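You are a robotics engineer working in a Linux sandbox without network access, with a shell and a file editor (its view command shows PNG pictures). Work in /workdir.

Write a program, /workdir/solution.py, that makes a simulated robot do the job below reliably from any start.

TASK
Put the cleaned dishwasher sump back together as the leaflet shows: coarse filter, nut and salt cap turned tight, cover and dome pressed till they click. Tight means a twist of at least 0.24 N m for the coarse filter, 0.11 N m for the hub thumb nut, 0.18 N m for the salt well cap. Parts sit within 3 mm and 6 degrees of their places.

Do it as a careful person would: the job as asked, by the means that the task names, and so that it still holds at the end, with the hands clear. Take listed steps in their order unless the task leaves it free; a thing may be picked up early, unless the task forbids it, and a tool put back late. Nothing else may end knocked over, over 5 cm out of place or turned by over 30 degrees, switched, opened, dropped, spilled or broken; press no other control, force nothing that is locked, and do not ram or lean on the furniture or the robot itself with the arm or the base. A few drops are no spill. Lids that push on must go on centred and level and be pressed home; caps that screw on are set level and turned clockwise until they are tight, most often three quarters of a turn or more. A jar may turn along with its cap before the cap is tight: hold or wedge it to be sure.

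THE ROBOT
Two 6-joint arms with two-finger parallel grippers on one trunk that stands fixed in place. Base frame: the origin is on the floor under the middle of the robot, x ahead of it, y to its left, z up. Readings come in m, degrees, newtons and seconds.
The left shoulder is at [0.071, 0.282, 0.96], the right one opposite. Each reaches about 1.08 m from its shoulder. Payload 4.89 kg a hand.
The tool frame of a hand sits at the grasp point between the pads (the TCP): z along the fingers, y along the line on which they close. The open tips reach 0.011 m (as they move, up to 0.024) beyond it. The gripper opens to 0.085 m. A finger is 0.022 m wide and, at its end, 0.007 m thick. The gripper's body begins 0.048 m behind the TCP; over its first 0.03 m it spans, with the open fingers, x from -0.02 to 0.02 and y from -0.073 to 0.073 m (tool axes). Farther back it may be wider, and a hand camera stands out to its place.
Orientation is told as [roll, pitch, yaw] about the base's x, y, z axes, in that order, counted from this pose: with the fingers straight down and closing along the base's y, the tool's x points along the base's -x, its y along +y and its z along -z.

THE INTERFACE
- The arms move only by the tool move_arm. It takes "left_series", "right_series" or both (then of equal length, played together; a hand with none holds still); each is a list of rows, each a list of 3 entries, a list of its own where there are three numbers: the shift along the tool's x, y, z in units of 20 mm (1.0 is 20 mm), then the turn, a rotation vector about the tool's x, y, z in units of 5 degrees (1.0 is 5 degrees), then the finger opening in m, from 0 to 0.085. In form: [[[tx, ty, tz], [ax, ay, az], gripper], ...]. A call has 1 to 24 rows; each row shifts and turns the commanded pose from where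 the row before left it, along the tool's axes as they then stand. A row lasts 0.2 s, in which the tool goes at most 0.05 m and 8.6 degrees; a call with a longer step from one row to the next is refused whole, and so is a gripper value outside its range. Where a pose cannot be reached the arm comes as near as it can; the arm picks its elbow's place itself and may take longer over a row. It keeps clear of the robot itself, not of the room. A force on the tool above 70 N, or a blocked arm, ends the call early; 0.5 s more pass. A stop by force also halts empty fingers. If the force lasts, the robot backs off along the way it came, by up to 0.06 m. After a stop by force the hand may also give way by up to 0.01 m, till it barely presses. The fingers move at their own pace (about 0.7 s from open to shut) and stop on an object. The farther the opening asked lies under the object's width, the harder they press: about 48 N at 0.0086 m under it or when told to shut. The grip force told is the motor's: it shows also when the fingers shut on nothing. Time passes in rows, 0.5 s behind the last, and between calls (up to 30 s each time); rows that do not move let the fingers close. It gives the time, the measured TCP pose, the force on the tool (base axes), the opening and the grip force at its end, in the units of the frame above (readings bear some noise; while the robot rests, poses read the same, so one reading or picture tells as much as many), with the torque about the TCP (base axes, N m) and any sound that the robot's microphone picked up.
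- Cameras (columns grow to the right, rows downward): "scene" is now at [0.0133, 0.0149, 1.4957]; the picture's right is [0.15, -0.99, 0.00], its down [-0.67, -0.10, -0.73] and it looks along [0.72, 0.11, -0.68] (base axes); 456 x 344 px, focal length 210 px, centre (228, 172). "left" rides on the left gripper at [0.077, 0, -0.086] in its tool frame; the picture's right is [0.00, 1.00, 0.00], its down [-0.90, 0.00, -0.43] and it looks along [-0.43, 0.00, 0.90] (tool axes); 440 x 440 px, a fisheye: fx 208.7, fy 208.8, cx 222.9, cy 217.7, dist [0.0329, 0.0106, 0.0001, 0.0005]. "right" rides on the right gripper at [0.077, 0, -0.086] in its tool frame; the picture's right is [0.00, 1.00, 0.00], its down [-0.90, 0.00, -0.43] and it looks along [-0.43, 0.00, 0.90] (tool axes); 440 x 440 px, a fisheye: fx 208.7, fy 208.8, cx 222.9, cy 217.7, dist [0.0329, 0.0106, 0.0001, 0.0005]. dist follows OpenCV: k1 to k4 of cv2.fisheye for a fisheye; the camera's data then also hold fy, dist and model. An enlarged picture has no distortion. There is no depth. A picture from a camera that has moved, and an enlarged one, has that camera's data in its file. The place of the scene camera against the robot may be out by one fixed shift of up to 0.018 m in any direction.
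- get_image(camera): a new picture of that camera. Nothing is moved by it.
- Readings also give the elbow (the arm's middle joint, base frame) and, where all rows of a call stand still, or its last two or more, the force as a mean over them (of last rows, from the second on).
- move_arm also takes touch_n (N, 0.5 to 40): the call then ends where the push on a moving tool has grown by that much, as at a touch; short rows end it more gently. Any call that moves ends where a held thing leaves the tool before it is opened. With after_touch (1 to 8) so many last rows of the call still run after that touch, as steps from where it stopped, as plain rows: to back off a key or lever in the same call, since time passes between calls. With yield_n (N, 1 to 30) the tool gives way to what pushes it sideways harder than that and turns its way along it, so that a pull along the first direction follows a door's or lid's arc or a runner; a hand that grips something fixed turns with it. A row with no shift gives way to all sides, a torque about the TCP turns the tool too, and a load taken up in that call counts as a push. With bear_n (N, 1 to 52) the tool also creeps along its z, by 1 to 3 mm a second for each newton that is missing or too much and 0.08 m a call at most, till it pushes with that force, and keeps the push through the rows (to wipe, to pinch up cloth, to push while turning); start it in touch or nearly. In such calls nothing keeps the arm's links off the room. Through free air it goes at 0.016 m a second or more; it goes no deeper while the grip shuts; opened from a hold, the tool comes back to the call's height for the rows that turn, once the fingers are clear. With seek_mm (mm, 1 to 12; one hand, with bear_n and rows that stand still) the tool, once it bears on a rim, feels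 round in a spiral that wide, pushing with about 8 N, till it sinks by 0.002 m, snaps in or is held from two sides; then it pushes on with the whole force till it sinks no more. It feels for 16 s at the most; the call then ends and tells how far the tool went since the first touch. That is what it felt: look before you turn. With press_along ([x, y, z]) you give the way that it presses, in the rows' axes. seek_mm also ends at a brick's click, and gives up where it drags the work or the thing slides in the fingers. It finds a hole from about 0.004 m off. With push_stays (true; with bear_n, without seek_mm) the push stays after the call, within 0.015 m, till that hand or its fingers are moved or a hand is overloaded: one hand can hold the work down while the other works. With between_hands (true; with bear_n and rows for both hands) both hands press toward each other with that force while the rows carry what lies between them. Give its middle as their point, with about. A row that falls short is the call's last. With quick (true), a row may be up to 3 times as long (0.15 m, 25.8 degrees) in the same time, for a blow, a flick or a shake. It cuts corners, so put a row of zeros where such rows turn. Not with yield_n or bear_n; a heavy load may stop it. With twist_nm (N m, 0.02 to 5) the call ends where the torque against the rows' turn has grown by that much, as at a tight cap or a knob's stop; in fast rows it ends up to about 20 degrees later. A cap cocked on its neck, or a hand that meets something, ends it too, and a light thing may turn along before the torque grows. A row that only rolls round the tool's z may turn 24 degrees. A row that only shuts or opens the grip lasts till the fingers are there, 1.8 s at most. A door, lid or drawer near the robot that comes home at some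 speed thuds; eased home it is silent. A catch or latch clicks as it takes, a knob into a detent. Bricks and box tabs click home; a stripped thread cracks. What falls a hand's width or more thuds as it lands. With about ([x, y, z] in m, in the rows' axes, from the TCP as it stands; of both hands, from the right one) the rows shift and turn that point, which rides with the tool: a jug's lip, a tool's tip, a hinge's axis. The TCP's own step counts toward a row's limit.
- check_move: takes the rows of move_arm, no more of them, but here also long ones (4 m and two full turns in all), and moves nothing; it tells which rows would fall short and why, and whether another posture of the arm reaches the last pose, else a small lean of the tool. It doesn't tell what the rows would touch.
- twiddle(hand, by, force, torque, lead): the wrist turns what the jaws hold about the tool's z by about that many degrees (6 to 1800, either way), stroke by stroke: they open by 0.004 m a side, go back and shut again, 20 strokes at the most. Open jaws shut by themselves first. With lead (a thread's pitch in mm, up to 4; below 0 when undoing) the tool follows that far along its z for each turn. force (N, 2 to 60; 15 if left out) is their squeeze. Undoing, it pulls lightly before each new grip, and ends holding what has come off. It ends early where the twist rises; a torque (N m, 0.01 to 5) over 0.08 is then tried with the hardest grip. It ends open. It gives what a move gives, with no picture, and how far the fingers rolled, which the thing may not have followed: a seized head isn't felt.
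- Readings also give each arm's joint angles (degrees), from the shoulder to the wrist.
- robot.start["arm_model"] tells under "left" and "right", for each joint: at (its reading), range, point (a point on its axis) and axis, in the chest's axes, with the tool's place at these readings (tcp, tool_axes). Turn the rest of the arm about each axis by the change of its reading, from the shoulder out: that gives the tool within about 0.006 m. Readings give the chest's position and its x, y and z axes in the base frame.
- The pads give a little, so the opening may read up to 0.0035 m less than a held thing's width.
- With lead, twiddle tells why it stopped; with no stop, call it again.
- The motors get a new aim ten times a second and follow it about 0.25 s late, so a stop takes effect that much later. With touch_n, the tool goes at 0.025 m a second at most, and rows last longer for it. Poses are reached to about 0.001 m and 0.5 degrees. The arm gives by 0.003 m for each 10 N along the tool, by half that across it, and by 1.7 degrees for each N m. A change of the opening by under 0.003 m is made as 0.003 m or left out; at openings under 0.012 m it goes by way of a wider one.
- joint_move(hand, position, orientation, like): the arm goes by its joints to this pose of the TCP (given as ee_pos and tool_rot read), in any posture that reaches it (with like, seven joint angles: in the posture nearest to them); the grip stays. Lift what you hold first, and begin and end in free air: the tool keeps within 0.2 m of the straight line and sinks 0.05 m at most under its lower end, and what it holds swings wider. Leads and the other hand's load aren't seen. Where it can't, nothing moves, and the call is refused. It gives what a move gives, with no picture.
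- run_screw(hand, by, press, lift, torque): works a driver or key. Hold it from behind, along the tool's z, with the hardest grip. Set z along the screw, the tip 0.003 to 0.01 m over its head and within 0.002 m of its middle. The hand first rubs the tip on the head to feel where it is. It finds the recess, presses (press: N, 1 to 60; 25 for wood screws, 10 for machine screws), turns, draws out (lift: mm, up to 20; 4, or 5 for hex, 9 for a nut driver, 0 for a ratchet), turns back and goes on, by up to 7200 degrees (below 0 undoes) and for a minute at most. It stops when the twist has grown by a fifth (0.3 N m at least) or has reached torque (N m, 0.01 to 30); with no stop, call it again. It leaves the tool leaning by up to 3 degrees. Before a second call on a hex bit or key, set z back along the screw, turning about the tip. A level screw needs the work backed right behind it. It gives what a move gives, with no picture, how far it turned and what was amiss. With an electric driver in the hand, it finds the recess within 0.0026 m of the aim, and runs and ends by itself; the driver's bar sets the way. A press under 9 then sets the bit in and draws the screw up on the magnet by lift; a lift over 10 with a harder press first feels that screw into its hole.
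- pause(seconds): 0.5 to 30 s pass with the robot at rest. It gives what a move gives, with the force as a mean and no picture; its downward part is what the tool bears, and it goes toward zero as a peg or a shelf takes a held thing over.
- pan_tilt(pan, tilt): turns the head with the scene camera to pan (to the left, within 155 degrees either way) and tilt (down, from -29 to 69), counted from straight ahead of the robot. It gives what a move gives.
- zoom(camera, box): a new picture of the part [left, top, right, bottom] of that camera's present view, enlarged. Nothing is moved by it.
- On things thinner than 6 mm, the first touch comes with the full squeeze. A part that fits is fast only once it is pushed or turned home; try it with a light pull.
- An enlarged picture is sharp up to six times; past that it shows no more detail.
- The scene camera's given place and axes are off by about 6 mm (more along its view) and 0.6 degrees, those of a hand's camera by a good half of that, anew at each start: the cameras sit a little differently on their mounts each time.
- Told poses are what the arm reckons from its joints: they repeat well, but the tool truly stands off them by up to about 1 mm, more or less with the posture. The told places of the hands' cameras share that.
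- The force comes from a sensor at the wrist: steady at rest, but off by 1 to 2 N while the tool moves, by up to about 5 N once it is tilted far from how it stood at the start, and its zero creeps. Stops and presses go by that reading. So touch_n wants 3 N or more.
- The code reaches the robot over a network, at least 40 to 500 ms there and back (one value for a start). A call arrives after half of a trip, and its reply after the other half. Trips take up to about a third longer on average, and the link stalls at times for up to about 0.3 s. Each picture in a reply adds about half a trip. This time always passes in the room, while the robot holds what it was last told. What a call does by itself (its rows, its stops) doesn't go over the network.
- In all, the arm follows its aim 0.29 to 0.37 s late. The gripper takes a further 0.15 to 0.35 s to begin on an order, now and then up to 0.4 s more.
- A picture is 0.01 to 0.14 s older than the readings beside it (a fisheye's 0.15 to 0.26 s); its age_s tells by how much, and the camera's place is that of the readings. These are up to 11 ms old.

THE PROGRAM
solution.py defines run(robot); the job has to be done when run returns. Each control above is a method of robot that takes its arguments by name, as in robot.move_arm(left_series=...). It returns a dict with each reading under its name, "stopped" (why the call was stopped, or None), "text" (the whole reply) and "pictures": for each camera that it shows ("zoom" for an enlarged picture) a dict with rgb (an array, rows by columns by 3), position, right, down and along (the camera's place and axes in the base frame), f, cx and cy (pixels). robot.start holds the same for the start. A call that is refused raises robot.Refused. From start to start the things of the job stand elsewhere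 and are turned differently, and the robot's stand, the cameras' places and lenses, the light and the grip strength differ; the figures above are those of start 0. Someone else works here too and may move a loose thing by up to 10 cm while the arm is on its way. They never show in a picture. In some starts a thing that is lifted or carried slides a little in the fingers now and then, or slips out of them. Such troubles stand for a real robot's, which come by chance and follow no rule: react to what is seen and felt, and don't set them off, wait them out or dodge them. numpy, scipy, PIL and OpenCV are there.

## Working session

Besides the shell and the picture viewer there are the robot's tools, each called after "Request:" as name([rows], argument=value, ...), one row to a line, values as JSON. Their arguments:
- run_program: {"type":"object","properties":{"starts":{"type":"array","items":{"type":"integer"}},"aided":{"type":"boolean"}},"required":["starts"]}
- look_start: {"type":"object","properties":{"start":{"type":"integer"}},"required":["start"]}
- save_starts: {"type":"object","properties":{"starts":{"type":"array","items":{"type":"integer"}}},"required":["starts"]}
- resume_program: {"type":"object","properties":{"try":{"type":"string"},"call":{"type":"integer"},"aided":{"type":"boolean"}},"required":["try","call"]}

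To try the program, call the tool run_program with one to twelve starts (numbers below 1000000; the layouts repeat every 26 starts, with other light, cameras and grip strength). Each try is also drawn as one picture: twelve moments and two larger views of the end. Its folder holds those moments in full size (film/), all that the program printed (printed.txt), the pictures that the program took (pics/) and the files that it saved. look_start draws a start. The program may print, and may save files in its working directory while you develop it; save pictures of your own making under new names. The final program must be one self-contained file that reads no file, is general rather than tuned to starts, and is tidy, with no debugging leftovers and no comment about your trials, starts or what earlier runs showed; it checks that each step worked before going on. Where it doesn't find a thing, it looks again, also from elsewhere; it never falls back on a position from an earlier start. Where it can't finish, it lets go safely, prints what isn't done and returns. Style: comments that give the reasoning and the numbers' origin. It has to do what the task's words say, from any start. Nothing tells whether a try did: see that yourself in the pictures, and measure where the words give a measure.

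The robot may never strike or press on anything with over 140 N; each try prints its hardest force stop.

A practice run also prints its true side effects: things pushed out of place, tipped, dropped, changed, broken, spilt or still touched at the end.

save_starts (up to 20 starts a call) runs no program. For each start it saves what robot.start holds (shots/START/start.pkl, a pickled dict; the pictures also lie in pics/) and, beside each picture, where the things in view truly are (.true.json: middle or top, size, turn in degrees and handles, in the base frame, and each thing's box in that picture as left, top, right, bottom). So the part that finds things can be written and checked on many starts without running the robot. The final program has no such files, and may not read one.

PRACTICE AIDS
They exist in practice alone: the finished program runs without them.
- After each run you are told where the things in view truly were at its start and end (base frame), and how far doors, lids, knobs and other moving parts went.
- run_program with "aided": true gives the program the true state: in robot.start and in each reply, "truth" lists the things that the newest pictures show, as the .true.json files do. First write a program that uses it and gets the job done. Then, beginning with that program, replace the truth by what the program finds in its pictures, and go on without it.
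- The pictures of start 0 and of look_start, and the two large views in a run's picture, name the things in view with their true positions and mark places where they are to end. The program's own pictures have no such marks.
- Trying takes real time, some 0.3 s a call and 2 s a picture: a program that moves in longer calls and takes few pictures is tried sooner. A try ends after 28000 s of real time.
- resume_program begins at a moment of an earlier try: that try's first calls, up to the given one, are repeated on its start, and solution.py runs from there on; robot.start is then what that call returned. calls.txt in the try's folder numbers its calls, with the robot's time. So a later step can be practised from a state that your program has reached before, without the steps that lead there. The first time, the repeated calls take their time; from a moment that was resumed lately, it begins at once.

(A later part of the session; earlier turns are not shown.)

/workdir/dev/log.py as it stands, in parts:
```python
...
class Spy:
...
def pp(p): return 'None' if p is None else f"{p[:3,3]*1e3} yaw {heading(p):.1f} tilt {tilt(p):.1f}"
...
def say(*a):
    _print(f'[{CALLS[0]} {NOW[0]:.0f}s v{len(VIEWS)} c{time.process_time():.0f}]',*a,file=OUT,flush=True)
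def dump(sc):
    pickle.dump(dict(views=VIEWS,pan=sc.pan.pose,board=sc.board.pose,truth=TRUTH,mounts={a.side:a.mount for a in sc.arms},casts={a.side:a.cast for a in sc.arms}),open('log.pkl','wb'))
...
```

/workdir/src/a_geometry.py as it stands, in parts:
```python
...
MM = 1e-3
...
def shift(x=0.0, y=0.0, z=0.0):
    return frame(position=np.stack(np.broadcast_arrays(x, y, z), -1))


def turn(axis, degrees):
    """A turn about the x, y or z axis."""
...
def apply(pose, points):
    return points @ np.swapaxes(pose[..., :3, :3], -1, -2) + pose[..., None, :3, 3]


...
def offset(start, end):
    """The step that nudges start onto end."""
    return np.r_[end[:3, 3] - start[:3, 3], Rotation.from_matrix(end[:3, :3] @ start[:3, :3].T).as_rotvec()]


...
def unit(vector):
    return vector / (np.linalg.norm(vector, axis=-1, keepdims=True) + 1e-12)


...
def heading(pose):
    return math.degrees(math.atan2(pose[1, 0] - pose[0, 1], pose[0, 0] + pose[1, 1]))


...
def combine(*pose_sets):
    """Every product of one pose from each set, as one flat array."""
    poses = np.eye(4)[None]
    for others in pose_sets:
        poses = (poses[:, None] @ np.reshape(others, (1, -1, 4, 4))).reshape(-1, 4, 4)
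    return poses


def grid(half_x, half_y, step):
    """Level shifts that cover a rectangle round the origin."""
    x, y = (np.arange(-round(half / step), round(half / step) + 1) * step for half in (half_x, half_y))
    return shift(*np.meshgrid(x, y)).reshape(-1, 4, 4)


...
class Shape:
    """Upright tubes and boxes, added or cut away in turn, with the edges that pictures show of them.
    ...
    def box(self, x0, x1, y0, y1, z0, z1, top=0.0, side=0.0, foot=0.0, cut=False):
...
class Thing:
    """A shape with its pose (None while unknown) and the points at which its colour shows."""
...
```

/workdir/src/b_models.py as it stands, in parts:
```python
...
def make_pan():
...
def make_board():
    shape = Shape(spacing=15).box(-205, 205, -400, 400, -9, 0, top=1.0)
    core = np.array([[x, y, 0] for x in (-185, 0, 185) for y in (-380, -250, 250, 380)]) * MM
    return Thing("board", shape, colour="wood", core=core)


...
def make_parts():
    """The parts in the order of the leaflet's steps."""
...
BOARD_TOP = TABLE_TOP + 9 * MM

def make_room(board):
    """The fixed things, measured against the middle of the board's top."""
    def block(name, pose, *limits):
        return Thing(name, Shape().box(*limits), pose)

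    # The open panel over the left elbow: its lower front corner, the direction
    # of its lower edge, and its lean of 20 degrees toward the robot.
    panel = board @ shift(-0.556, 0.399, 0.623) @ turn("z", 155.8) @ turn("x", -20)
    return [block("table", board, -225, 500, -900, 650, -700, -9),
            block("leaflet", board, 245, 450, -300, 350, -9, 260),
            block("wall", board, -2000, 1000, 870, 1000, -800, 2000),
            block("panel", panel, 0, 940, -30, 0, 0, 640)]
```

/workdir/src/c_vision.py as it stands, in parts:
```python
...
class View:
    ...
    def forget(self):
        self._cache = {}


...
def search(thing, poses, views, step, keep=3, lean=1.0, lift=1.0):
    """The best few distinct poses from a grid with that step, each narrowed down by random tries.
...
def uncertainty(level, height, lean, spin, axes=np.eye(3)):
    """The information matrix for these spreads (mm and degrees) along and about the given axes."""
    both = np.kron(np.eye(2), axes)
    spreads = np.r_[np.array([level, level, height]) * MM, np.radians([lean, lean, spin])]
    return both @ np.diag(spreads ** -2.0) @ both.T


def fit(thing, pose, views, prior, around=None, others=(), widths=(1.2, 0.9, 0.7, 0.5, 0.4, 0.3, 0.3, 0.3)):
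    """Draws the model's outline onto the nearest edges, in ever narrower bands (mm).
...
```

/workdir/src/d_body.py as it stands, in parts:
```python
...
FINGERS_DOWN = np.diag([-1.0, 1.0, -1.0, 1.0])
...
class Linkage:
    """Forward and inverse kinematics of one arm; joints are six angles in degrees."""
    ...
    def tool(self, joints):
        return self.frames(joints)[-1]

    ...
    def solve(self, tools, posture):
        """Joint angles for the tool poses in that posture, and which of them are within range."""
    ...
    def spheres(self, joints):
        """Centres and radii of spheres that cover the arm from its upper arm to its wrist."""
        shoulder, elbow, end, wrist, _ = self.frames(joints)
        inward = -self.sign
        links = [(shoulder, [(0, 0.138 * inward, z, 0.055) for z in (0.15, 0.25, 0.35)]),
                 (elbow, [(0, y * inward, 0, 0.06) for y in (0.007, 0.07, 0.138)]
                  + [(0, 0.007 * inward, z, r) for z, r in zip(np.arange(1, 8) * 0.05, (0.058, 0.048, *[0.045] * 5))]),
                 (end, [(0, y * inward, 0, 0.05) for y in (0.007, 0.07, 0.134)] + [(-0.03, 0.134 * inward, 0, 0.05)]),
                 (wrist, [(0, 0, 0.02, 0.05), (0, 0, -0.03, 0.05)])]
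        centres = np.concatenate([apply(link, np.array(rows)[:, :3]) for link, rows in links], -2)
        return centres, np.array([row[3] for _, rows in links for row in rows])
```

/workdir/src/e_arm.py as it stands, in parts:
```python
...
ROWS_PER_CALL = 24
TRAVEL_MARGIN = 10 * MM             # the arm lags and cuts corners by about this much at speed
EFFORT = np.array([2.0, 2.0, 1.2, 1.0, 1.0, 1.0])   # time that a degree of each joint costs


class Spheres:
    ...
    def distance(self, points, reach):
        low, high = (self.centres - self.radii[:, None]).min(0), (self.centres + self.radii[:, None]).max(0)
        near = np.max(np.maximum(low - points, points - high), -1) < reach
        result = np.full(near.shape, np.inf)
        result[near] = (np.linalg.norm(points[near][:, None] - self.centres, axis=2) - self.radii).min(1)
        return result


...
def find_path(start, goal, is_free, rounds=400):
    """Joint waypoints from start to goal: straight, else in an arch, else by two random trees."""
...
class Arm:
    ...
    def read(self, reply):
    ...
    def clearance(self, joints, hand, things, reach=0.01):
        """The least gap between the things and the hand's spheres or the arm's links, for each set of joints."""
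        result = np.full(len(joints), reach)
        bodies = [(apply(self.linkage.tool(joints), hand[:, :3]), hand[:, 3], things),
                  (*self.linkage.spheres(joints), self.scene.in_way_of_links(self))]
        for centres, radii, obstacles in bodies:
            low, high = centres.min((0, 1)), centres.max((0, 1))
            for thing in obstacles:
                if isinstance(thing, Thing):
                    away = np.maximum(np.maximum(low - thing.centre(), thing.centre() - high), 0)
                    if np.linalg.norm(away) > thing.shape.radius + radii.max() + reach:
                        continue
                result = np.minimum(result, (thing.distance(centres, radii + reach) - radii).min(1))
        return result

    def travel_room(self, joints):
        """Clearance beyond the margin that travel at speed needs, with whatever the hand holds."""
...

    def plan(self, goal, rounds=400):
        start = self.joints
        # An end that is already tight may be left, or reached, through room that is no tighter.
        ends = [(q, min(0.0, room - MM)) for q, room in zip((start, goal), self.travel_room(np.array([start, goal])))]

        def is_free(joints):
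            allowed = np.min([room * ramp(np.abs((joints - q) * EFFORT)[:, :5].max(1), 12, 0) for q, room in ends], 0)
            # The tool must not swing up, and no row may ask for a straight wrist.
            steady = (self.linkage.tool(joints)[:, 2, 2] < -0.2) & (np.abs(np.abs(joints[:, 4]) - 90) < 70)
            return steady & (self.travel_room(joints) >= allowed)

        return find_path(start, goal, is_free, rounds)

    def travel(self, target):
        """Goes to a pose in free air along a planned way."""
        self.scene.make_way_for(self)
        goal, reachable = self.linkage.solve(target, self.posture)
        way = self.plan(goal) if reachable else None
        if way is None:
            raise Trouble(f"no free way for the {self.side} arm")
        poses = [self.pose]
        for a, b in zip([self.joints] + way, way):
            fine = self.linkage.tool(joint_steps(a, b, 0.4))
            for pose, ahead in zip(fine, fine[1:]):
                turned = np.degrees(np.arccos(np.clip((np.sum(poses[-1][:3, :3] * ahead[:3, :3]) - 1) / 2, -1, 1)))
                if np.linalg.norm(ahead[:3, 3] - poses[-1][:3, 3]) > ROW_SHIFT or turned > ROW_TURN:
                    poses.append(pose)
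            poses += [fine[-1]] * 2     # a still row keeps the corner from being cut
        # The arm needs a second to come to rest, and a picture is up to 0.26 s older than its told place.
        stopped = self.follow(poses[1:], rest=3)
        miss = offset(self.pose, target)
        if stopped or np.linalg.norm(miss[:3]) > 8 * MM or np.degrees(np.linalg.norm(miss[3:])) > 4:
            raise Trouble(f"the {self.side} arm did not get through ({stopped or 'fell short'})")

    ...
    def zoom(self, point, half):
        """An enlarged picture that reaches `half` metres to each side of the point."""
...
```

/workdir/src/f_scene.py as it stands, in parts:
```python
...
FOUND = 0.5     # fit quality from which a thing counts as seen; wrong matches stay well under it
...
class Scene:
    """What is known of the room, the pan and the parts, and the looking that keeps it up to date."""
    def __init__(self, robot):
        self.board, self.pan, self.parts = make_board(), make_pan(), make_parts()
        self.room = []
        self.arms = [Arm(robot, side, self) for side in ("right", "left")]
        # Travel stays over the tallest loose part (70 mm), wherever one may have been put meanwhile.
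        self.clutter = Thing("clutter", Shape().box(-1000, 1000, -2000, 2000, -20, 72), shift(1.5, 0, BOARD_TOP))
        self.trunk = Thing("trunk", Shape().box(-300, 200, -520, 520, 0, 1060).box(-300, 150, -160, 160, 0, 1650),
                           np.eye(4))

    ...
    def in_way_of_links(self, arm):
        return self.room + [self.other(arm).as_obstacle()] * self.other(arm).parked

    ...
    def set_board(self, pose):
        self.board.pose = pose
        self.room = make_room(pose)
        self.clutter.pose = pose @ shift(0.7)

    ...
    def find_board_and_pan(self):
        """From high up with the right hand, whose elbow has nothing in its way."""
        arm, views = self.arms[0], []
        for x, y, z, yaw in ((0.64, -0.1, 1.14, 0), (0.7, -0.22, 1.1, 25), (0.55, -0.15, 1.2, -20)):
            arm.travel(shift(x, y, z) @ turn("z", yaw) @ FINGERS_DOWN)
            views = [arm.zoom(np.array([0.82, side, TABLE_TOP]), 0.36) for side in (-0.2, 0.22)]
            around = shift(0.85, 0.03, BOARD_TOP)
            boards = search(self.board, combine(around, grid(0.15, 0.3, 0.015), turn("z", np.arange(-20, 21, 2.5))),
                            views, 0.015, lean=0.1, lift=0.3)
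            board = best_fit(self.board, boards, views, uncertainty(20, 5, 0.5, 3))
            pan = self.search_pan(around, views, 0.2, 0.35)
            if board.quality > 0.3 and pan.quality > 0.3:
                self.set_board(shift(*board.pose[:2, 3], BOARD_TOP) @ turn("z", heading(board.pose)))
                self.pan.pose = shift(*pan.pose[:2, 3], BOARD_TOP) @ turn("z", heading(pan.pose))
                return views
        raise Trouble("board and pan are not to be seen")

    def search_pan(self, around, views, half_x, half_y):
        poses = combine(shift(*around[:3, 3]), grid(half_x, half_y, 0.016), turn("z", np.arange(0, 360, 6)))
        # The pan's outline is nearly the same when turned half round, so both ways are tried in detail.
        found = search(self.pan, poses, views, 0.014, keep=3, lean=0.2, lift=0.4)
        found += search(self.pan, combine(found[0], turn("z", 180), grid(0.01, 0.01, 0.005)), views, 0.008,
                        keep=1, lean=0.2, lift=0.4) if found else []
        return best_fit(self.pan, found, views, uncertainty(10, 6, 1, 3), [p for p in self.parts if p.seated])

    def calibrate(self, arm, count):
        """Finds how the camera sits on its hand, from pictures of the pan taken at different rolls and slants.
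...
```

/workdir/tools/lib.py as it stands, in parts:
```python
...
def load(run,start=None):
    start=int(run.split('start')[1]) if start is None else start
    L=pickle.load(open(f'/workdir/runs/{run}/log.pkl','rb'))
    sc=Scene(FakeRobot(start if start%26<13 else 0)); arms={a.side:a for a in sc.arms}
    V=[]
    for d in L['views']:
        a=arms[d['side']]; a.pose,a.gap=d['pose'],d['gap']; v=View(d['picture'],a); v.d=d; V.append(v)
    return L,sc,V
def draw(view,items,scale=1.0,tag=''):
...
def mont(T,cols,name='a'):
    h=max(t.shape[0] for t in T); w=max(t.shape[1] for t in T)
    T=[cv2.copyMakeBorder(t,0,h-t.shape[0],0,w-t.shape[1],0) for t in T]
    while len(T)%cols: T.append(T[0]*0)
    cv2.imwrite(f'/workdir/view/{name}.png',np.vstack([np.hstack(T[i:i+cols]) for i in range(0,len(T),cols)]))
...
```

View /workdir/view/a.png

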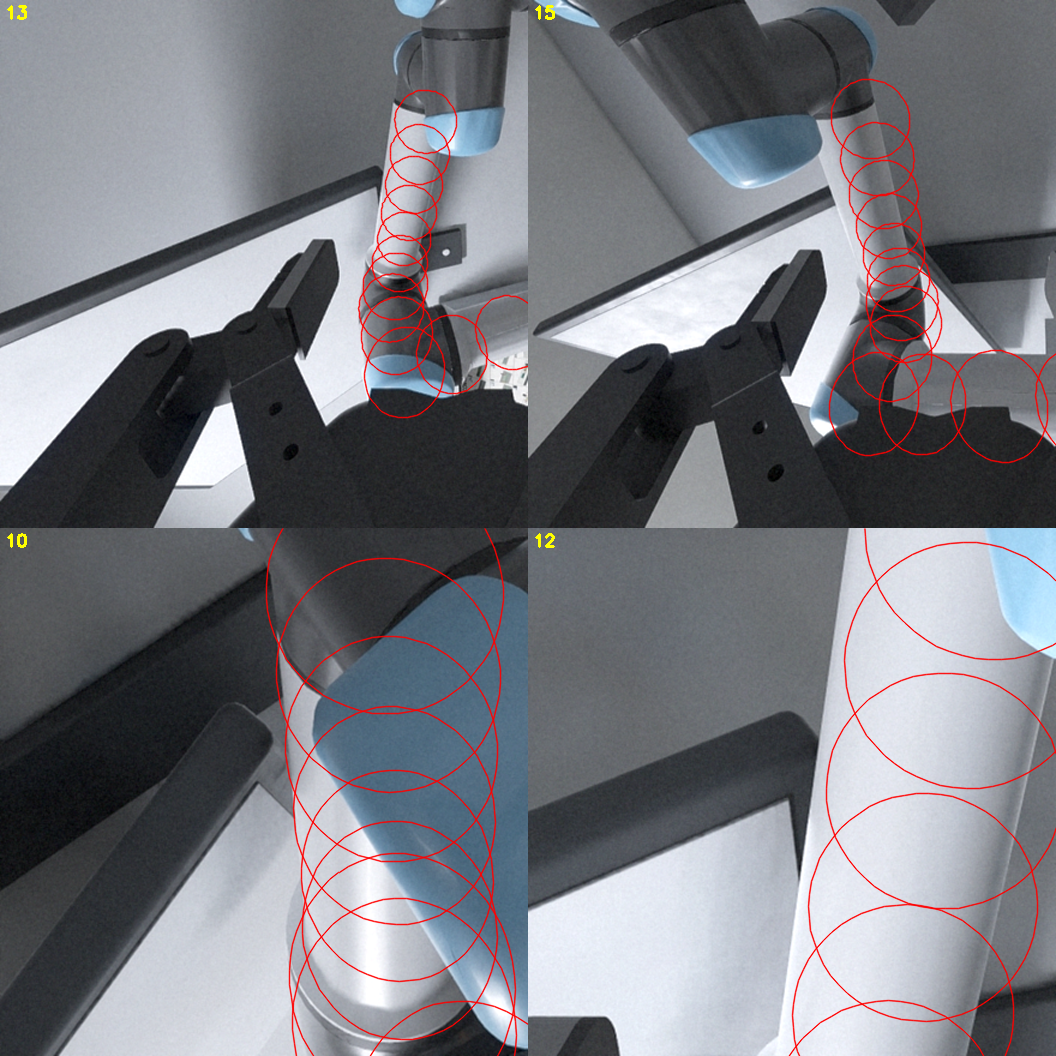

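```bash
cd /workdir; python - <<'EOF'
p='src/d_body.py'; s=open(p).read()
a=s.index("        links = [(shoulder,"); b=s.index("        centres = np.concatenate")
s=s[:a]+'''        links = [(shoulder, [(0, 0.135 * inward, z, 0.056) for z in (0.15, 0.25, 0.35)]),
                 (elbow, [(0, y * inward, 0, 0.06) for y in (-0.003, 0.07, 0.15)]
                  + [(0, -0.003 * inward, z, r) for z, r in zip(np.arange(1, 12) * 0.032, (0.058, 0.055, 0.05, *[0.044] * 8))]),
                 (end, [(0, y * inward, 0, 0.05) for y in (-0.01, 0.06, 0.134)] + [(-0.03, 0.134 * inward, 0, 0.05)]),
                 (wrist, [(0, 0, 0.02, 0.05), (0, 0, -0.03, 0.05)])]
'''+s[b:]
open(p,'w').write(s)

p='src/b_models.py'; s=open(p).read()
a=s.index("def make_room(board):")
s=s[:a]+'''def make_room(board):
    """The furniture round the board, measured against the middle of the board's top."""
    def block(name, *limits):
        return Thing(name, Shape().box(*limits), board)

    return [block("table", -225, 500, -900, 650, -700, -9), block("leaflet", 245, 450, -300, 350, -9, 260),
            block("wall", -2000, 1000, 870, 1000, -800, 2000)]


def make_screen():
    """The wall screen over the left elbow. Its origin is the lower front corner of its white face."""
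    shape = Shape(spacing=15).box(0, 900, -3, 0, 0, 600, top=1, side=1, foot=1).box(-17, 917, -33, -3, -19, 620)
    return Thing("screen", shape, colour="white", core=np.array([[x, 0, z] for x in (30, 150) for z in (100, 250)]) * MM)


# Where to look for it, seen from the board: it leans 20 degrees toward the robot.
SCREEN_NEAR = shift(-0.561, 0.398, 0.628) @ turn("z", 156) @ turn("x", -20)
'''
open(p,'w').write(s)

p='src/e_arm.py'; s=open(p).read()
s=s.replace('''TRAVEL_MARGIN = 10 * MM             # the arm lags and cuts corners by about this much at speed
''','''TRAVEL_MARGIN = 10 * MM             # the arm lags and cuts corners by about this much at speed
LINK_MARGIN = 12 * MM               # the links feel no touch, and the room is known to some 5 mm
''')
s=s.replace('''        bodies = [(apply(self.linkage.tool(joints), hand[:, :3]), hand[:, 3], things),
                  (*self.linkage.spheres(joints), self.scene.in_way_of_links(self))]
''','''        links, thickness = self.linkage.spheres(joints)
        bodies = [(apply(self.linkage.tool(joints), hand[:, :3]), hand[:, 3], things),
                  (links, thickness + LINK_MARGIN, self.scene.in_way_of_links(self))]
''')
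a=s.index("    def plan(self, goal"); b=s.index("    def travel(self, target):")
s=s[:a]+'''    def way_out(self, joints):
        """From a tight spot: small joint steps, each the one that gains most room."""
        moves = np.array(list(itertools.product((0, 1, -1), repeat=5)))
        moves = np.c_[unit(moves), np.zeros(len(moves))] * 2 / EFFORT
        way = [joints]
        while len(way) < 40 and self.travel_room(way[-1][None])[0] < 0:
            best = np.argmax(self.travel_room(way[-1] + moves) - 0.05 * MM * np.count_nonzero(moves, 1))
            if best == 0:
                break
            way.append(way[-1] + moves[best])
        return way

    def plan(self, goal, rounds=400):
        """Joint waypoints from here to the goal, or None."""
        first, last = self.way_out(self.joints), self.way_out(goal)
        allowed = min(0, *self.travel_room(np.array([first[-1], last[-1]])))

        def is_free(joints):
            # The tool must not swing up, and no row may ask for a straight wrist.
            steady = (self.linkage.tool(joints)[:, 2, 2] < -0.2) & (np.abs(np.abs(joints[:, 4]) - 90) < 70)
            return steady & (self.travel_room(joints) >= allowed)

        way = find_path(first[-1], last[-1], is_free, rounds) if allowed > -TRAVEL_MARGIN / 2 else None
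        return way and first[1:] + way + last[-2::-1]

'''+s[b:]
s=s.replace('''            poses += [fine[-1]] * 2     # a still row keeps the corner from being cut
''','''            poses += [fine[-1]] * (1 + (len(fine) > 10))    # a still row keeps the corner from being cut
''')
open(p,'w').write(s)

p='src/f_scene.py'; s=open(p).read()
s=s.replace('''        self.board, self.pan, self.parts = make_board(), make_pan(), make_parts()
''','''        self.board, self.pan, self.screen, self.parts = make_board(), make_pan(), make_screen(), make_parts()
''')
s=s.replace("box(-1000, 1000, -2000, 2000, -20, 72)","box(-1000, 1000, -2000, 2000, -700, 72)")
s=s.replace('''        self.room = make_room(pose)
''','''        self.room = make_room(pose) + [self.screen]
''')
s=s.replace('''                self.set_board(shift(*board.pose[:2, 3], BOARD_TOP) @ turn("z", heading(board.pose)))
''','''                self.set_board(shift(*board.pose[:2, 3], BOARD_TOP) @ turn("z", heading(board.pose)))
                self.screen.pose = self.board.pose @ SCREEN_NEAR
''')
s=s.replace('''    def search_pan(self''','''    def find_screen(self):
        """The left elbow starts within millimetres of the screen, so the right hand measures it from two sides."""
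        arm, views = self.arms[0], []
        corner = apply(self.screen.pose, np.array([[0.05, 0, 0.08]]))[0]
        for x, y, z in ((0.42, -0.05, 1.38), (0.66, -0.02, 1.36)):
            toward = math.degrees(math.atan2(corner[1] - y, corner[0] - x))
            # Turned so that the camera is under the hand, where it looks up most.
            for roll in (0, 30, -30, 60, -60):
                try:
                    arm.travel(shift(x, y, z) @ turn("z", toward) @ turn("y", -72) @ turn("z", roll) @ FINGERS_DOWN)
                except Trouble:
                    continue
                views.append(arm.zoom(corner, 0.25))
                break
        guesses = search(self.screen, combine(grid(0.04, 0.04, 0.008), self.screen.pose), views, 0.008, lean=0, lift=0)
        seen = max((fit(self.screen, pose, views, uncertainty(10, 3, 0.3, 0.5), widths=(5, 4, 3, 2, 1.5, 1.5, 1))
                    for pose in guesses), key=lambda f: f.quality, default=None)
        if seen and seen.quality > 0.6 * FOUND:     # the left arm hides much of it
            self.screen.pose = seen.pose
        return seen

    def search_pan(self''')
open(p,'w').write(s)
EOF
cat > dev/t_cal.py <<'EOF'
def run(robot):
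    sc=Scene(Spy(robot))
    try:
        TAG[0]='first'; sc.find_board_and_pan(); say('board',pp(sc.board.pose),'pan',pp(sc.pan.pose))
        for arm,n in zip(sc.arms,(6,5)):
            TAG[0]='cal'; sc.calibrate(arm,n); say(arm.side,offset(np.eye(4),arm.mount)*1e3,arm.cast,'pan',pp(sc.pan.pose))
            if n==6:
                TAG[0]='screen'; f=sc.find_screen(); say('screen',f.quality,pp(f.pose))
    except Exception: say(traceback.format_exc())
    finally: dump(sc)
EOF
./mk t_cal
```

```text
(no output)
```

Request:
run_program(starts=[38,31], aided=true)

```text
start 38: the program ran to its end; ended at 54 s after 23 calls; force stops 0; side effects: none; picture: runs/018_start38/film.png
truly, at the start (base frame, m): sump pan middle [0.847, 0.03, 0.812], turned -90.0 degrees; check valve middle [0.657, 0.304, 0.759], turned 25.0 degrees; sump sieve middle [0.841, 0.395, 0.761], turned 3.0 degrees; fine filter middle [0.967, 0.231, 0.782], turned 85.0 degrees; bearing ring middle [0.706, -0.24, 0.753], turned 173.0 degrees; short spray arm middle [0.68, -0.024, 0.757], turned 91.0 degrees; float middle [0.671, -0.18, 0.757], turned 130.0 degrees; salt seal middle [0.786, -0.179, 0.753], turned 105.0 degrees; feed pipe middle [0.946, -0.284, 0.784], turned 160.0 degrees; pump cover middle [0.676, 0.218, 0.757], turned -178.0 degrees; coarse filter middle [0.88, 0.276, 0.773], turned 116.0 degrees; hub thumb nut middle [0.737, -0.378, 0.755], turned -102.0 degrees; float dome middle [0.68, -0.31, 0.763], turned -90.0 degrees; salt well cap middle [0.81, -0.352, 0.758], turned -167.0 degrees
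truly, at the end (base frame, m): sump pan middle [0.847, 0.03, 0.812], turned -90.0 degrees; check valve middle [0.657, 0.304, 0.759], turned 25.0 degrees; sump sieve middle [0.841, 0.395, 0.761], turned 3.0 degrees; fine filter middle [0.967, 0.231, 0.782], turned 85.0 degrees; bearing ring middle [0.706, -0.24, 0.753], turned 173.0 degrees; short spray arm middle [0.68, -0.024, 0.757], turned 91.0 degrees; float middle [0.671, -0.18, 0.757], turned 130.0 degrees; salt seal middle [0.786, -0.179, 0.753], turned 105.0 degrees; feed pipe middle [0.946, -0.284, 0.784], turned 160.0 degrees; pump cover middle [0.676, 0.218, 0.757], turned -178.0 degrees; coarse filter middle [0.88, 0.276, 0.773], turned 116.0 degrees; hub thumb nut middle [0.737, -0.378, 0.755], turned -102.0 degrees; float dome middle [0.68, -0.31, 0.763], turned -90.0 degrees; salt well cap middle [0.81, -0.352, 0.758], turned -167.0 degrees; sump board middle [0.82, 0.03, 0.75], turned -90.0 degrees

start 31: the program ran to its end; ended at 77 s after 29 calls; force stops 0; side effects: none; picture: runs/018_start31/film.png
truly, at the start (base frame, m): sump pan middle [0.894, 0.096, 0.812], turned -90.0 degrees; check valve middle [0.669, 0.343, 0.759], turned -120.0 degrees; sump sieve middle [0.9, 0.456, 0.761], turned 22.0 degrees; fine filter middle [0.73, 0.29, 0.782], turned 103.0 degrees; bearing ring middle [0.819, -0.15, 0.753], turned -170.0 degrees; short spray arm middle [0.696, 0.048, 0.757], turned 79.0 degrees; float middle [0.877, -0.285, 0.757], turned 121.0 degrees; salt seal middle [1.011, -0.127, 0.753], turned 129.0 degrees; feed pipe middle [0.897, -0.197, 0.784], turned -14.0 degrees; pump cover middle [0.747, 0.378, 0.757], turned 97.0 degrees; coarse filter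 middle [0.974, 0.308, 0.773], turned 170.0 degrees; hub thumb nut middle [0.803, -0.265, 0.758], turned 168.0 degrees; float dome middle [0.76, -0.185, 0.763], turned 168.0 degrees; salt well cap middle [0.995, -0.232, 0.758], turned 37.0 degrees; sump board middle [0.867, 0.096, 0.75], turned -90.0 degrees
truly, at the end (base frame, m): sump pan middle [0.894, 0.096, 0.812], turned -90.0 degrees; check valve middle [0.669, 0.343, 0.759], turned -120.0 degrees; sump sieve middle [0.9, 0.456, 0.761], turned 22.0 degrees; fine filter middle [0.73, 0.29, 0.782], turned 103.0 degrees; bearing ring middle [0.819, -0.15, 0.753], turned -170.0 degrees; short spray arm middle [0.696, 0.048, 0.757], turned 79.0 degrees; float middle [0.877, -0.285, 0.757], turned 121.0 degrees; feed pipe middle [0.897, -0.197, 0.784], turned -14.0 degrees; pump cover middle [0.747, 0.378, 0.757], turned 97.0 degrees; coarse filter middle [0.974, 0.308, 0.773], turned 170.0 degrees; hub thumb nut middle [0.803, -0.265, 0.758], turned 168.0 degrees; float dome middle [0.76, -0.185, 0.763], turned 168.0 degrees; salt well cap middle [0.995, -0.232, 0.758], turned 37.0 degrees; sump board middle [0.867, 0.096, 0.75], turned -90.0 degrees; sump leaflet middle [1.195, 0.128, 0.873], turned -87.0 degrees
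```

```bash
cd /workdir; for r in runs/018*; do cut -c1-200 $r/trace.txt | tail; grep -c leant $r/moves.txt; done
```

```text
[3 2s v2 c4] board [866.25  86.44 749.  ] yaw -0.3 tilt 0.0 pan [891.91  98.67 749.  ] yaw -90.1 tilt 0.0
[15 37s v8 c9] right [ 0.52 -0.88 -1.39 -3.81  6.82  1.81] [-0.01  0.01] pan [882.63  95.98 750.35] yaw -90.2 tilt 0.0
[17 43s v9 c9] TROUBLE no free way for the right arm
[17 43s v9 c9] TROUBLE no free way for the right arm
[17 43s v9 c9] TROUBLE no free way for the right arm
[17 43s v9 c9] TROUBLE no free way for the right arm
[17 43s v9 c9] TROUBLE no free way for the right arm
[17 43s v9 c10] screen 0.48143687615059166 [ 298.44  522.15 1379.45] yaw 156.8 tilt 19.9
[29 77s v14 c14] left [ 0.55  0.1  -4.99 -2.22  3.52 -1.93] [0.   0.02] pan [882.57  97.33 748.59] yaw -90.2 tilt 0.0
0
  File "solution.py", line 1464, in run
    TAG[0]='cal'; sc.calibrate(arm,n); say(arm.side,offset(np.eye(4),arm.mount)*1e3,arm.cast,'pan',pp(sc.pan.pose))
                  ~~~~~~~~~~~~^^^^^^^
  File "solution.py", line 1227, in calibrate
    views.append(arm.look(point, 0.4 * distance, distance, slant, unlike=views, ignore=[self.pan]))
                 ~~~~~~~~^^^^^^^^^^^^^^^^^^^^^^^^^^^^^^^^^^^^^^^^^^^^^^^^^^^^^^^^^^^^^^^^^^^^^^^^^
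  File "solution.py", line 1063, in look
    raise Trouble(f"the {self.side} camera gets no free view")
<run_path>.Trouble: the left camera gets no free view

3
```

```bash
cd /workdir; r=runs/018_start38; grep -v '^ ' $r/trace.txt | cut -c1-150| head -20; tail -5 $r/moves.txt | cut -c1-420
```

```text
[3 2s v2 c4] board [814.98  26.73 749.  ] yaw -0.1 tilt 0.0 pan [838.4  29.2 749. ] yaw -90.4 tilt 0.0
[16 37s v8 c9] right [-0.19  2.03 -7.12  2.46 -0.9  -4.26] [-0.03  0.05] pan [836.27  28.27 749.  ] yaw -90.0 tilt 0.0
[19 45s v9 c9] TROUBLE no free way for the right arm
[19 45s v9 c9] TROUBLE no free way for the right arm
[19 45s v9 c9] TROUBLE no free way for the right arm
[19 45s v9 c9] TROUBLE no free way for the right arm
[19 45s v9 c9] TROUBLE no free way for the right arm
[19 45s v9 c10] screen 0.5238696119616184 [ 243.61  471.16 1376.19] yaw 156.1 tilt 19.7
[21 52s v9 c10] TROUBLE the left arm did not get through (stopped in row 5 (left hand): the arm was blocked; the commanded pose is now the measured on
[22 53s v9 c10] TROUBLE the left arm did not get through (stopped in row 2 (left hand): the arm was blocked; the commanded pose is now the measured on
[23 54s v9 c10] TROUBLE the left arm did not get through (stopped in row 2 (left hand): the arm was blocked; the commanded pose is now the measured on
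[23 54s v9 c10] TROUBLE the left camera gets no free view
[23 54s v9 c10] Traceback (most recent call last):
<run_path>.Trouble: the left camera gets no free view

18 move_arm right 5 {} pos [0.4196, -0.0506, 1.3803] rot [0.0, -72.1, 115.3] j [3.4, 5.2, 0.0, 62.8, 18.7, 28.1, -142.8] F [1.8, 0.5, 3.3] M [-0.43, -0.19, 0.29] gap 0.0852 0.2  right joints allow a turn about the tool's z of: [310.0, -30.0]
20 move_arm right 22 {} pos [0.6022, -0.6196, 1.0209] rot [0.0, -0.2, 0.4] j [-33.7, 11.6, 0.0, 95.2, 107.0, 89.9, -34.1] F [0.2, 0.3, 0.2] M [-0.04, 0.01, -0.01] gap 0.0852 0.1  right joints allow a turn about the tool's z of: [200.0, -140.0]
21 move_arm left 14 {} pos [0.6002, 0.1781, 1.0571] rot [-3.7, -1.9, 20.1] j [10.0, 10.5, 0.0, 92.1, 106.1, 87.7, 30.1] F [-0.2, 0.2, 0.1] M [-0.01, -0.02, -0.02] gap 0.0852 0.1 stopped in row 5 (left hand): the arm was blocked; the commanded pose is now the measured one left joints allow a turn about the tool's z of: [200.0, -140.0] | the left forearm leant on something, up to 59 N | stops so far: 1 | stopped in row
22 move_arm left 10 {} pos [0.6021, 0.1761, 1.0571] rot [-3.9, -2.0, 20.7] j [10.2, 10.7, 0.0, 92.0, 106.3, 87.6, 30.8] F [-0.4, 0.2, 0.1] M [-0.02, -0.05, -0.01] gap 0.0852 0.0 stopped in row 2 (left hand): the arm was blocked; the commanded pose is now the measured one left joints allow a turn about the tool's z of: [200.0, -140.0] | the left forearm leant on something, up to 24 N | stops so far: 2 | stopped in row
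23 move_arm left 10 {} pos [0.6083, 0.1719, 1.0593] rot [-4.0, -2.0, 21.3] j [10.4, 11.7, 0.0, 90.5, 105.9, 87.6, 31.7] F [-0.4, -0.1, -0.5] M [0.03, -0.05, -0.02] gap 0.0852 0.0 stopped in row 2 (left hand): the arm was blocked; the commanded pose is now the measured one left joints allow a turn about the tool's z of: [200.0, -140.0] | the left forearm leant on something, up to 56 N | hardest press of base, trunk or
```

```bash
cd /workdir; cat > tools/c9.py <<'EOF'
exec(open('/workdir/tools/lib.py').read())
K=Linkage('left'); pn=make_screen(); pn.pose=shift(0.82,0.03,0.749)@SCREEN_NEAR
for q in ([2.8,-5.2,109.7,104.4,90,2.8],[11,16,92.2,102.5,74.3,35.1],[11.4,16.6,91.1,103,74.7,36.6],[10,10.5,92.1,106.1,87.7,30.1],[10.2,10.7,92,106.3,87.6,30.8],[10.4,11.7,90.5,105.9,87.6,31.7]):
    q=np.array(q,float); c,r=K.spheres(q[None]); print(((pn.distance(c,1)-r)[0][3:15]*1e3).round())
B={0:(.87,.13),1:(.82,.03),2:(.87,-.07),3:(.82,.03),4:(.82,.13),5:(.867,.096),6:(.82,-.02),7:(.82,.03),8:(.82,.03),9:(.87,.13),10:(.87,.08),11:(.87,.08),12:(.82,.03)}
for s in range(13):
    S=pickle.load(open(f'/workdir/shots/{s}/start.pkl','rb')); q=np.delete(S['left_joint angles'],2); pn.pose=shift(*B[s],0.749)@SCREEN_NEAR
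    c,r=K.spheres(q[None]); d=(pn.distance(c,1)-r)[0]; print(s,B[s],round(d.min()*1e3),d.argmin())
L,sc,V=load('017_start38')
for i in (8,10,12,14):
    t=V[i].tool; print(t[:3,3],Rotation.from_matrix((t@FINGERS_DOWN)[:3,:3]).as_euler('ZYZ',degrees=True),sc.arms[0].linkage.solve(t,(False,False)))
EOF
python tools/c9.py
```

```text
[ 31.  95. 165.  25.  21.  18.  16.  11.   4.   1.   1.  13.]
[ -2.  65. 138.  -3.  -2.   3.  19.  41.  68.  97. 127. 158.]
[ -1.  66. 139.  -2.  -1.   4.  23.  45.  73. 102. 132. 163.]
[  2.  69. 142.  -0.  -2.  -2.   2.   8.  28.  55.  84. 114.]
[  2.  69. 142.  -0.  -2.  -1.   3.   9.  30.  57.  86. 116.]
[  1.  68. 141.  -1.  -3.  -2.   3.  13.  36.  64.  93. 123.]
0 (0.87, 0.13) 47 12
1 (0.82, 0.03) 6 10
2 (0.87, -0.07) 33 12
3 (0.82, 0.03) 34 3
4 (0.82, 0.13) 14 10
5 (0.867, 0.096) 63 13
6 (0.82, -0.02) 294 21
7 (0.82, 0.03) 0 12
8 (0.82, 0.03) 2 12
9 (0.87, 0.13) 14 14
10 (0.87, 0.08) 18 10
11 (0.87, 0.08) 26 17
12 (0.82, 0.03) 1 12
[0.55 0.1  1.22] [ -52.25   90.97 -161.82] (array([ 16.85,  50.57,  26.21, -15.93,  20.93, 159.29]), np.True_)
[0.66 0.17 1.35] [ -75.02   67.49 -115.13] (array([  19.53,   41.63,   27.06,   79.52,   22.95, -143.12]), np.True_)
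[0.38 0.04 1.38] [-91.49  72.62 -92.72] (array([  15.52,  -14.37,  102.96,  131.66,   24.13, -131.59]), np.True_)
[0.33 0.13 1.14] [ -91.61  105.07 -107.94] (array([ 31.25,  31.64, 115.53, 263.56,  35.8 , -50.14]), np.True_)
```

```bash
cd /workdir; python - <<'EOF'
p='src/f_scene.py'; s=open(p).read()
a=s.index("        for x, y, z in ((0.42, -0.05"); b=s.index("        guesses = search(self.screen")
s=s[:a]+'''        for x, roll in ((0.4, 50), (0.68, 65)):
            arm.travel(shift(x, 0.0, 1.36) @ turn("z", 95) @ turn("y", -66) @ turn("z", roll) @ FINGERS_DOWN)
            views.append(arm.zoom(corner, 0.2))
'''+s[b:]
open(p,'w').write(s)
EOF
cat > dev/t_scr.py <<'EOF'
def run(robot):
    sc=Scene(Spy(robot))
    try:
        TAG[0]='first'; v=sc.find_board_and_pan(); say('board',pp(sc.board.pose),'pan',pp(sc.pan.pose))
        arm=sc.arms[0]
        TAG[0]='cal'; sc.calibrate(arm,6); say(arm.side,offset(np.eye(4),arm.mount)*1e3,arm.cast,'pan',pp(sc.pan.pose))
        for x in v: x.forget()
        b=fit(sc.board,sc.board.pose,v,uncertainty(10,0.1,0.01,2),widths=(8,6,5,4,3,2,1.5,1.5),others=[sc.pan]); say('board',b.quality,pp(b.pose))
        TAG[0]='screen'; f=sc.find_screen(); say('screen',f.quality,pp(f.pose),(f.pose[:3,3]-b.pose[:3,3])*1e3)
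    except Exception: say(traceback.format_exc())
    finally: dump(sc)
EOF
./mk t_scr
```

```text
(no output)
```

Request:
run_program(starts=[5,2,6], aided=true)

```text
start 5: the program ran to its end; ended at 52 s after 21 calls; force stops 0; side effects: none; picture: runs/019_start5/film.png
truly, at the start (base frame, m): sump pan middle [0.894, 0.097, 0.812], turned -90.0 degrees; check valve middle [0.669, 0.343, 0.759], turned -120.0 degrees; sump sieve middle [0.899, 0.457, 0.761], turned 22.0 degrees; fine filter middle [0.73, 0.29, 0.782], turned 103.0 degrees; bearing ring middle [0.819, -0.149, 0.753], turned -170.0 degrees; short spray arm middle [0.696, 0.048, 0.757], turned 79.0 degrees; float middle [0.877, -0.284, 0.757], turned 121.0 degrees; salt seal middle [1.011, -0.127, 0.753], turned 129.0 degrees; feed pipe middle [0.897, -0.196, 0.784], turned -14.0 degrees; pump cover middle [0.747, 0.378, 0.757], turned 97.0 degrees; coarse filter middle [0.973, 0.309, 0.773], turned 170.0 degrees; hub thumb nut middle [0.803, -0.264, 0.758], turned 168.0 degrees; float dome middle [0.76, -0.185, 0.763], turned 168.0 degrees; salt well cap middle [0.995, -0.232, 0.758], turned 37.0 degrees
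truly, at the end (base frame, m): sump pan middle [0.894, 0.097, 0.812], turned -90.0 degrees; check valve middle [0.669, 0.343, 0.759], turned -120.0 degrees; sump sieve middle [0.899, 0.457, 0.761], turned 22.0 degrees; fine filter middle [0.73, 0.29, 0.782], turned 103.0 degrees; bearing ring middle [0.819, -0.149, 0.753], turned -170.0 degrees; short spray arm middle [0.696, 0.048, 0.757], turned 79.0 degrees; float middle [0.877, -0.284, 0.757], turned 121.0 degrees; feed pipe middle [0.897, -0.196, 0.784], turned -14.0 degrees; pump cover middle [0.747, 0.378, 0.757], turned 97.0 degrees; coarse filter middle [0.973, 0.309, 0.773], turned 170.0 degrees; hub thumb nut middle [0.803, -0.264, 0.758], turned 168.0 degrees; float dome middle [0.76, -0.185, 0.763], turned 168.0 degrees; salt well cap middle [0.995, -0.232, 0.758], turned 37.0 degrees

start 2: the program ran to its end; ended at 49 s after 20 calls; force stops 0; side effects: none; picture: runs/019_start2/film.png
truly, at the start (base frame, m): sump pan middle [0.897, -0.07, 0.812], turned -90.0 degrees; check valve middle [0.785, 0.302, 0.759], turned -153.0 degrees; sump sieve middle [0.835, 0.195, 0.761], turned -90.0 degrees; fine filter middle [0.744, 0.176, 0.782], turned -169.0 degrees; bearing ring middle [0.68, -0.452, 0.753], turned 143.0 degrees; short spray arm middle [0.72, -0.07, 0.757], turned -90.0 degrees; float middle [0.969, -0.261, 0.757], turned -136.0 degrees; salt seal middle [0.82, -0.31, 0.753], turned -90.0 degrees; feed pipe middle [1.01, -0.322, 0.784], turned -150.0 degrees; pump cover middle [0.681, 0.296, 0.757], turned 119.0 degrees; coarse filter middle [0.971, 0.21, 0.773], turned 15.0 degrees; hub thumb nut middle [0.699, -0.219, 0.758], turned 30.0 degrees;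 float dome middle [0.742, -0.379, 0.763], turned -177.0 degrees; salt well cap middle [0.936, -0.39, 0.758], turned -163.0 degrees
truly, at the end (base frame, m): sump pan middle [0.897, -0.07, 0.812], turned -90.0 degrees; check valve middle [0.785, 0.302, 0.759], turned -153.0 degrees; sump sieve middle [0.835, 0.195, 0.761], turned -90.0 degrees; fine filter middle [0.744, 0.176, 0.782], turned -169.0 degrees; bearing ring middle [0.68, -0.452, 0.753], turned 143.0 degrees; short spray arm middle [0.72, -0.07, 0.757], turned -90.0 degrees; salt seal middle [0.82, -0.31, 0.753], turned -90.0 degrees; feed pipe middle [1.01, -0.322, 0.784], turned -150.0 degrees; pump cover middle [0.681, 0.296, 0.757], turned 119.0 degrees; coarse filter middle [0.971, 0.21, 0.773], turned 15.0 degrees; hub thumb nut middle [0.699, -0.219, 0.758], turned 30.0 degrees; float dome middle [0.742, -0.379, 0.763], turned -177.0 degrees; salt well cap middle [0.936, -0.39, 0.758], turned -163.0 degrees

start 6: the program ran to its end; ended at 57 s after 23 calls; force stops 0; side effects: none; picture: runs/019_start6/film.png
truly, at the start (base frame, m): sump pan middle [0.847, -0.02, 0.812], turned -90.0 degrees; check valve middle [0.633, 0.353, 0.759], turned -154.0 degrees; sump sieve middle [0.818, 0.358, 0.761], turned 101.0 degrees; fine filter middle [0.68, 0.25, 0.782], turned -90.0 degrees; bearing ring middle [0.68, -0.22, 0.753], turned -90.0 degrees; short spray arm middle [0.67, -0.02, 0.757], turned -90.0 degrees; float middle [0.795, -0.427, 0.754], turned -77.0 degrees; salt seal middle [0.686, -0.34, 0.753], turned -2.0 degrees; feed pipe middle [0.822, -0.337, 0.784], turned 82.0 degrees; pump cover middle [0.831, 0.215, 0.757], turned -104.0 degrees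; coarse filter middle [0.947, 0.257, 0.773], turned -118.0 degrees; hub thumb nut middle [0.873, -0.407, 0.758], turned -134.0 degrees; float dome middle [0.728, -0.43, 0.761], turned 119.0 degrees; salt well cap middle [0.909, -0.329, 0.758], turned 35.0 degrees; sump board middle [0.82, -0.02, 0.75], turned -90.0 degrees
truly, at the end (base frame, m): sump pan middle [0.847, -0.02, 0.812], turned -90.0 degrees; check valve middle [0.633, 0.353, 0.759], turned -154.0 degrees; sump sieve middle [0.818, 0.358, 0.761], turned 101.0 degrees; fine filter middle [0.68, 0.25, 0.782], turned -90.0 degrees; bearing ring middle [0.68, -0.22, 0.753], turned -90.0 degrees; short spray arm middle [0.67, -0.02, 0.757], turned -90.0 degrees; float middle [0.795, -0.427, 0.754], turned -77.0 degrees; salt seal middle [0.686, -0.34, 0.753], turned -2.0 degrees; feed pipe middle [0.822, -0.337, 0.784], turned 82.0 degrees; pump cover middle [0.831, 0.215, 0.757], turned -104.0 degrees; coarse filter middle [0.947, 0.257, 0.773], turned -118.0 degrees; hub thumb nut middle [0.873, -0.407, 0.758], turned -134.0 degrees; float dome middle [0.728, -0.43, 0.761], turned 119.0 degrees; salt well cap middle [0.909, -0.329, 0.758], turned 35.0 degrees
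```

```bash
cd /workdir; for r in runs/019*; do cut -c1-200 $r/trace.txt | tail; grep -c leant $r/moves.txt; done
```

```text
[3 3s v2 c4] board [865.96 -67.28 749.  ] yaw 0.1 tilt 0.0 pan [887.01 -66.88 749.  ] yaw -89.8 tilt 0.0
[15 37s v8 c9] right [-0.84 -2.08  1.07 -3.71 -3.99  1.74] [-0.01  0.01] pan [884.39 -70.68 749.94] yaw -90.1 tilt 0.0
[15 37s v8 c9] board 0.7765479773243417 [867.13 -71.13 749.01] yaw -0.1 tilt 0.0
[20 49s v10 c10] screen 0.7947255352173265 [ 304.38  333.35 1379.29] yaw 154.6 tilt 19.8 [-562.75  404.49  630.28]
0
[3 2s v2 c4] board [865.17  93.05 749.  ] yaw -0.0 tilt 0.0 pan [880.11  94.03 749.  ] yaw -90.4 tilt 0.0
[17 42s v9 c10] right [-0.3   1.47 -1.96 -0.46  5.42  3.89] [-0.02  0.06] pan [880.85  96.66 748.85] yaw -90.1 tilt 0.1
[17 42s v9 c10] board 0.5728963337760197 [862.11  97.6  749.02] yaw 0.8 tilt 0.0
[21 51s v11 c11] screen 0.49402338948188795 [ 305.57  478.75 1378.66] yaw 156.1 tilt 19.8 [-556.54  381.15  629.64]
0
[3 3s v2 c4] board [815.42 -21.47 749.  ] yaw 0.8 tilt 0.0 pan [840.43 -19.99 749.  ] yaw -90.0 tilt 0.0
[19 47s v9 c10] right [ 0.47 -2.31 -0.54 -0.32  1.35 -3.75] [-0.06  0.09] pan [835.7  -20.28 749.46] yaw -89.8 tilt 0.0
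[19 47s v9 c10] board 0.7462414125657486 [818.59 -19.55 749.04] yaw 0.1 tilt 0.0
[23 57s v11 c12] screen 0.6253742423153198 [ 274.41  338.46 1376.44] yaw 157.3 tilt 19.8 [-544.18  358.01  627.4 ]
0
```

```bash
cd /workdir; cat > tools/c10.py <<'EOF'
exec(open('/workdir/tools/lib.py').read())
T=[]
for run,p in(('019_start2',(304.38,333.35,1379.29,154.6)),('019_start5',(305.57,478.75,1378.66,156.1)),('019_start6',(274.41,338.46,1376.44,157.3))):
    L,sc,V=load(run); sc.arms[0].mount=L['mounts']['right']
    pose=shift(*np.array(p[:3])/1e3)@turn('z',p[3])@turn('x',-19.8)
    T+=[draw(v,[(sc.screen,pose)],0.78,run) for v in V[-2:]]
mont(T[::2]+T[1::2],3)
EOF
python tools/c10.py
```

```text
(no output)
```

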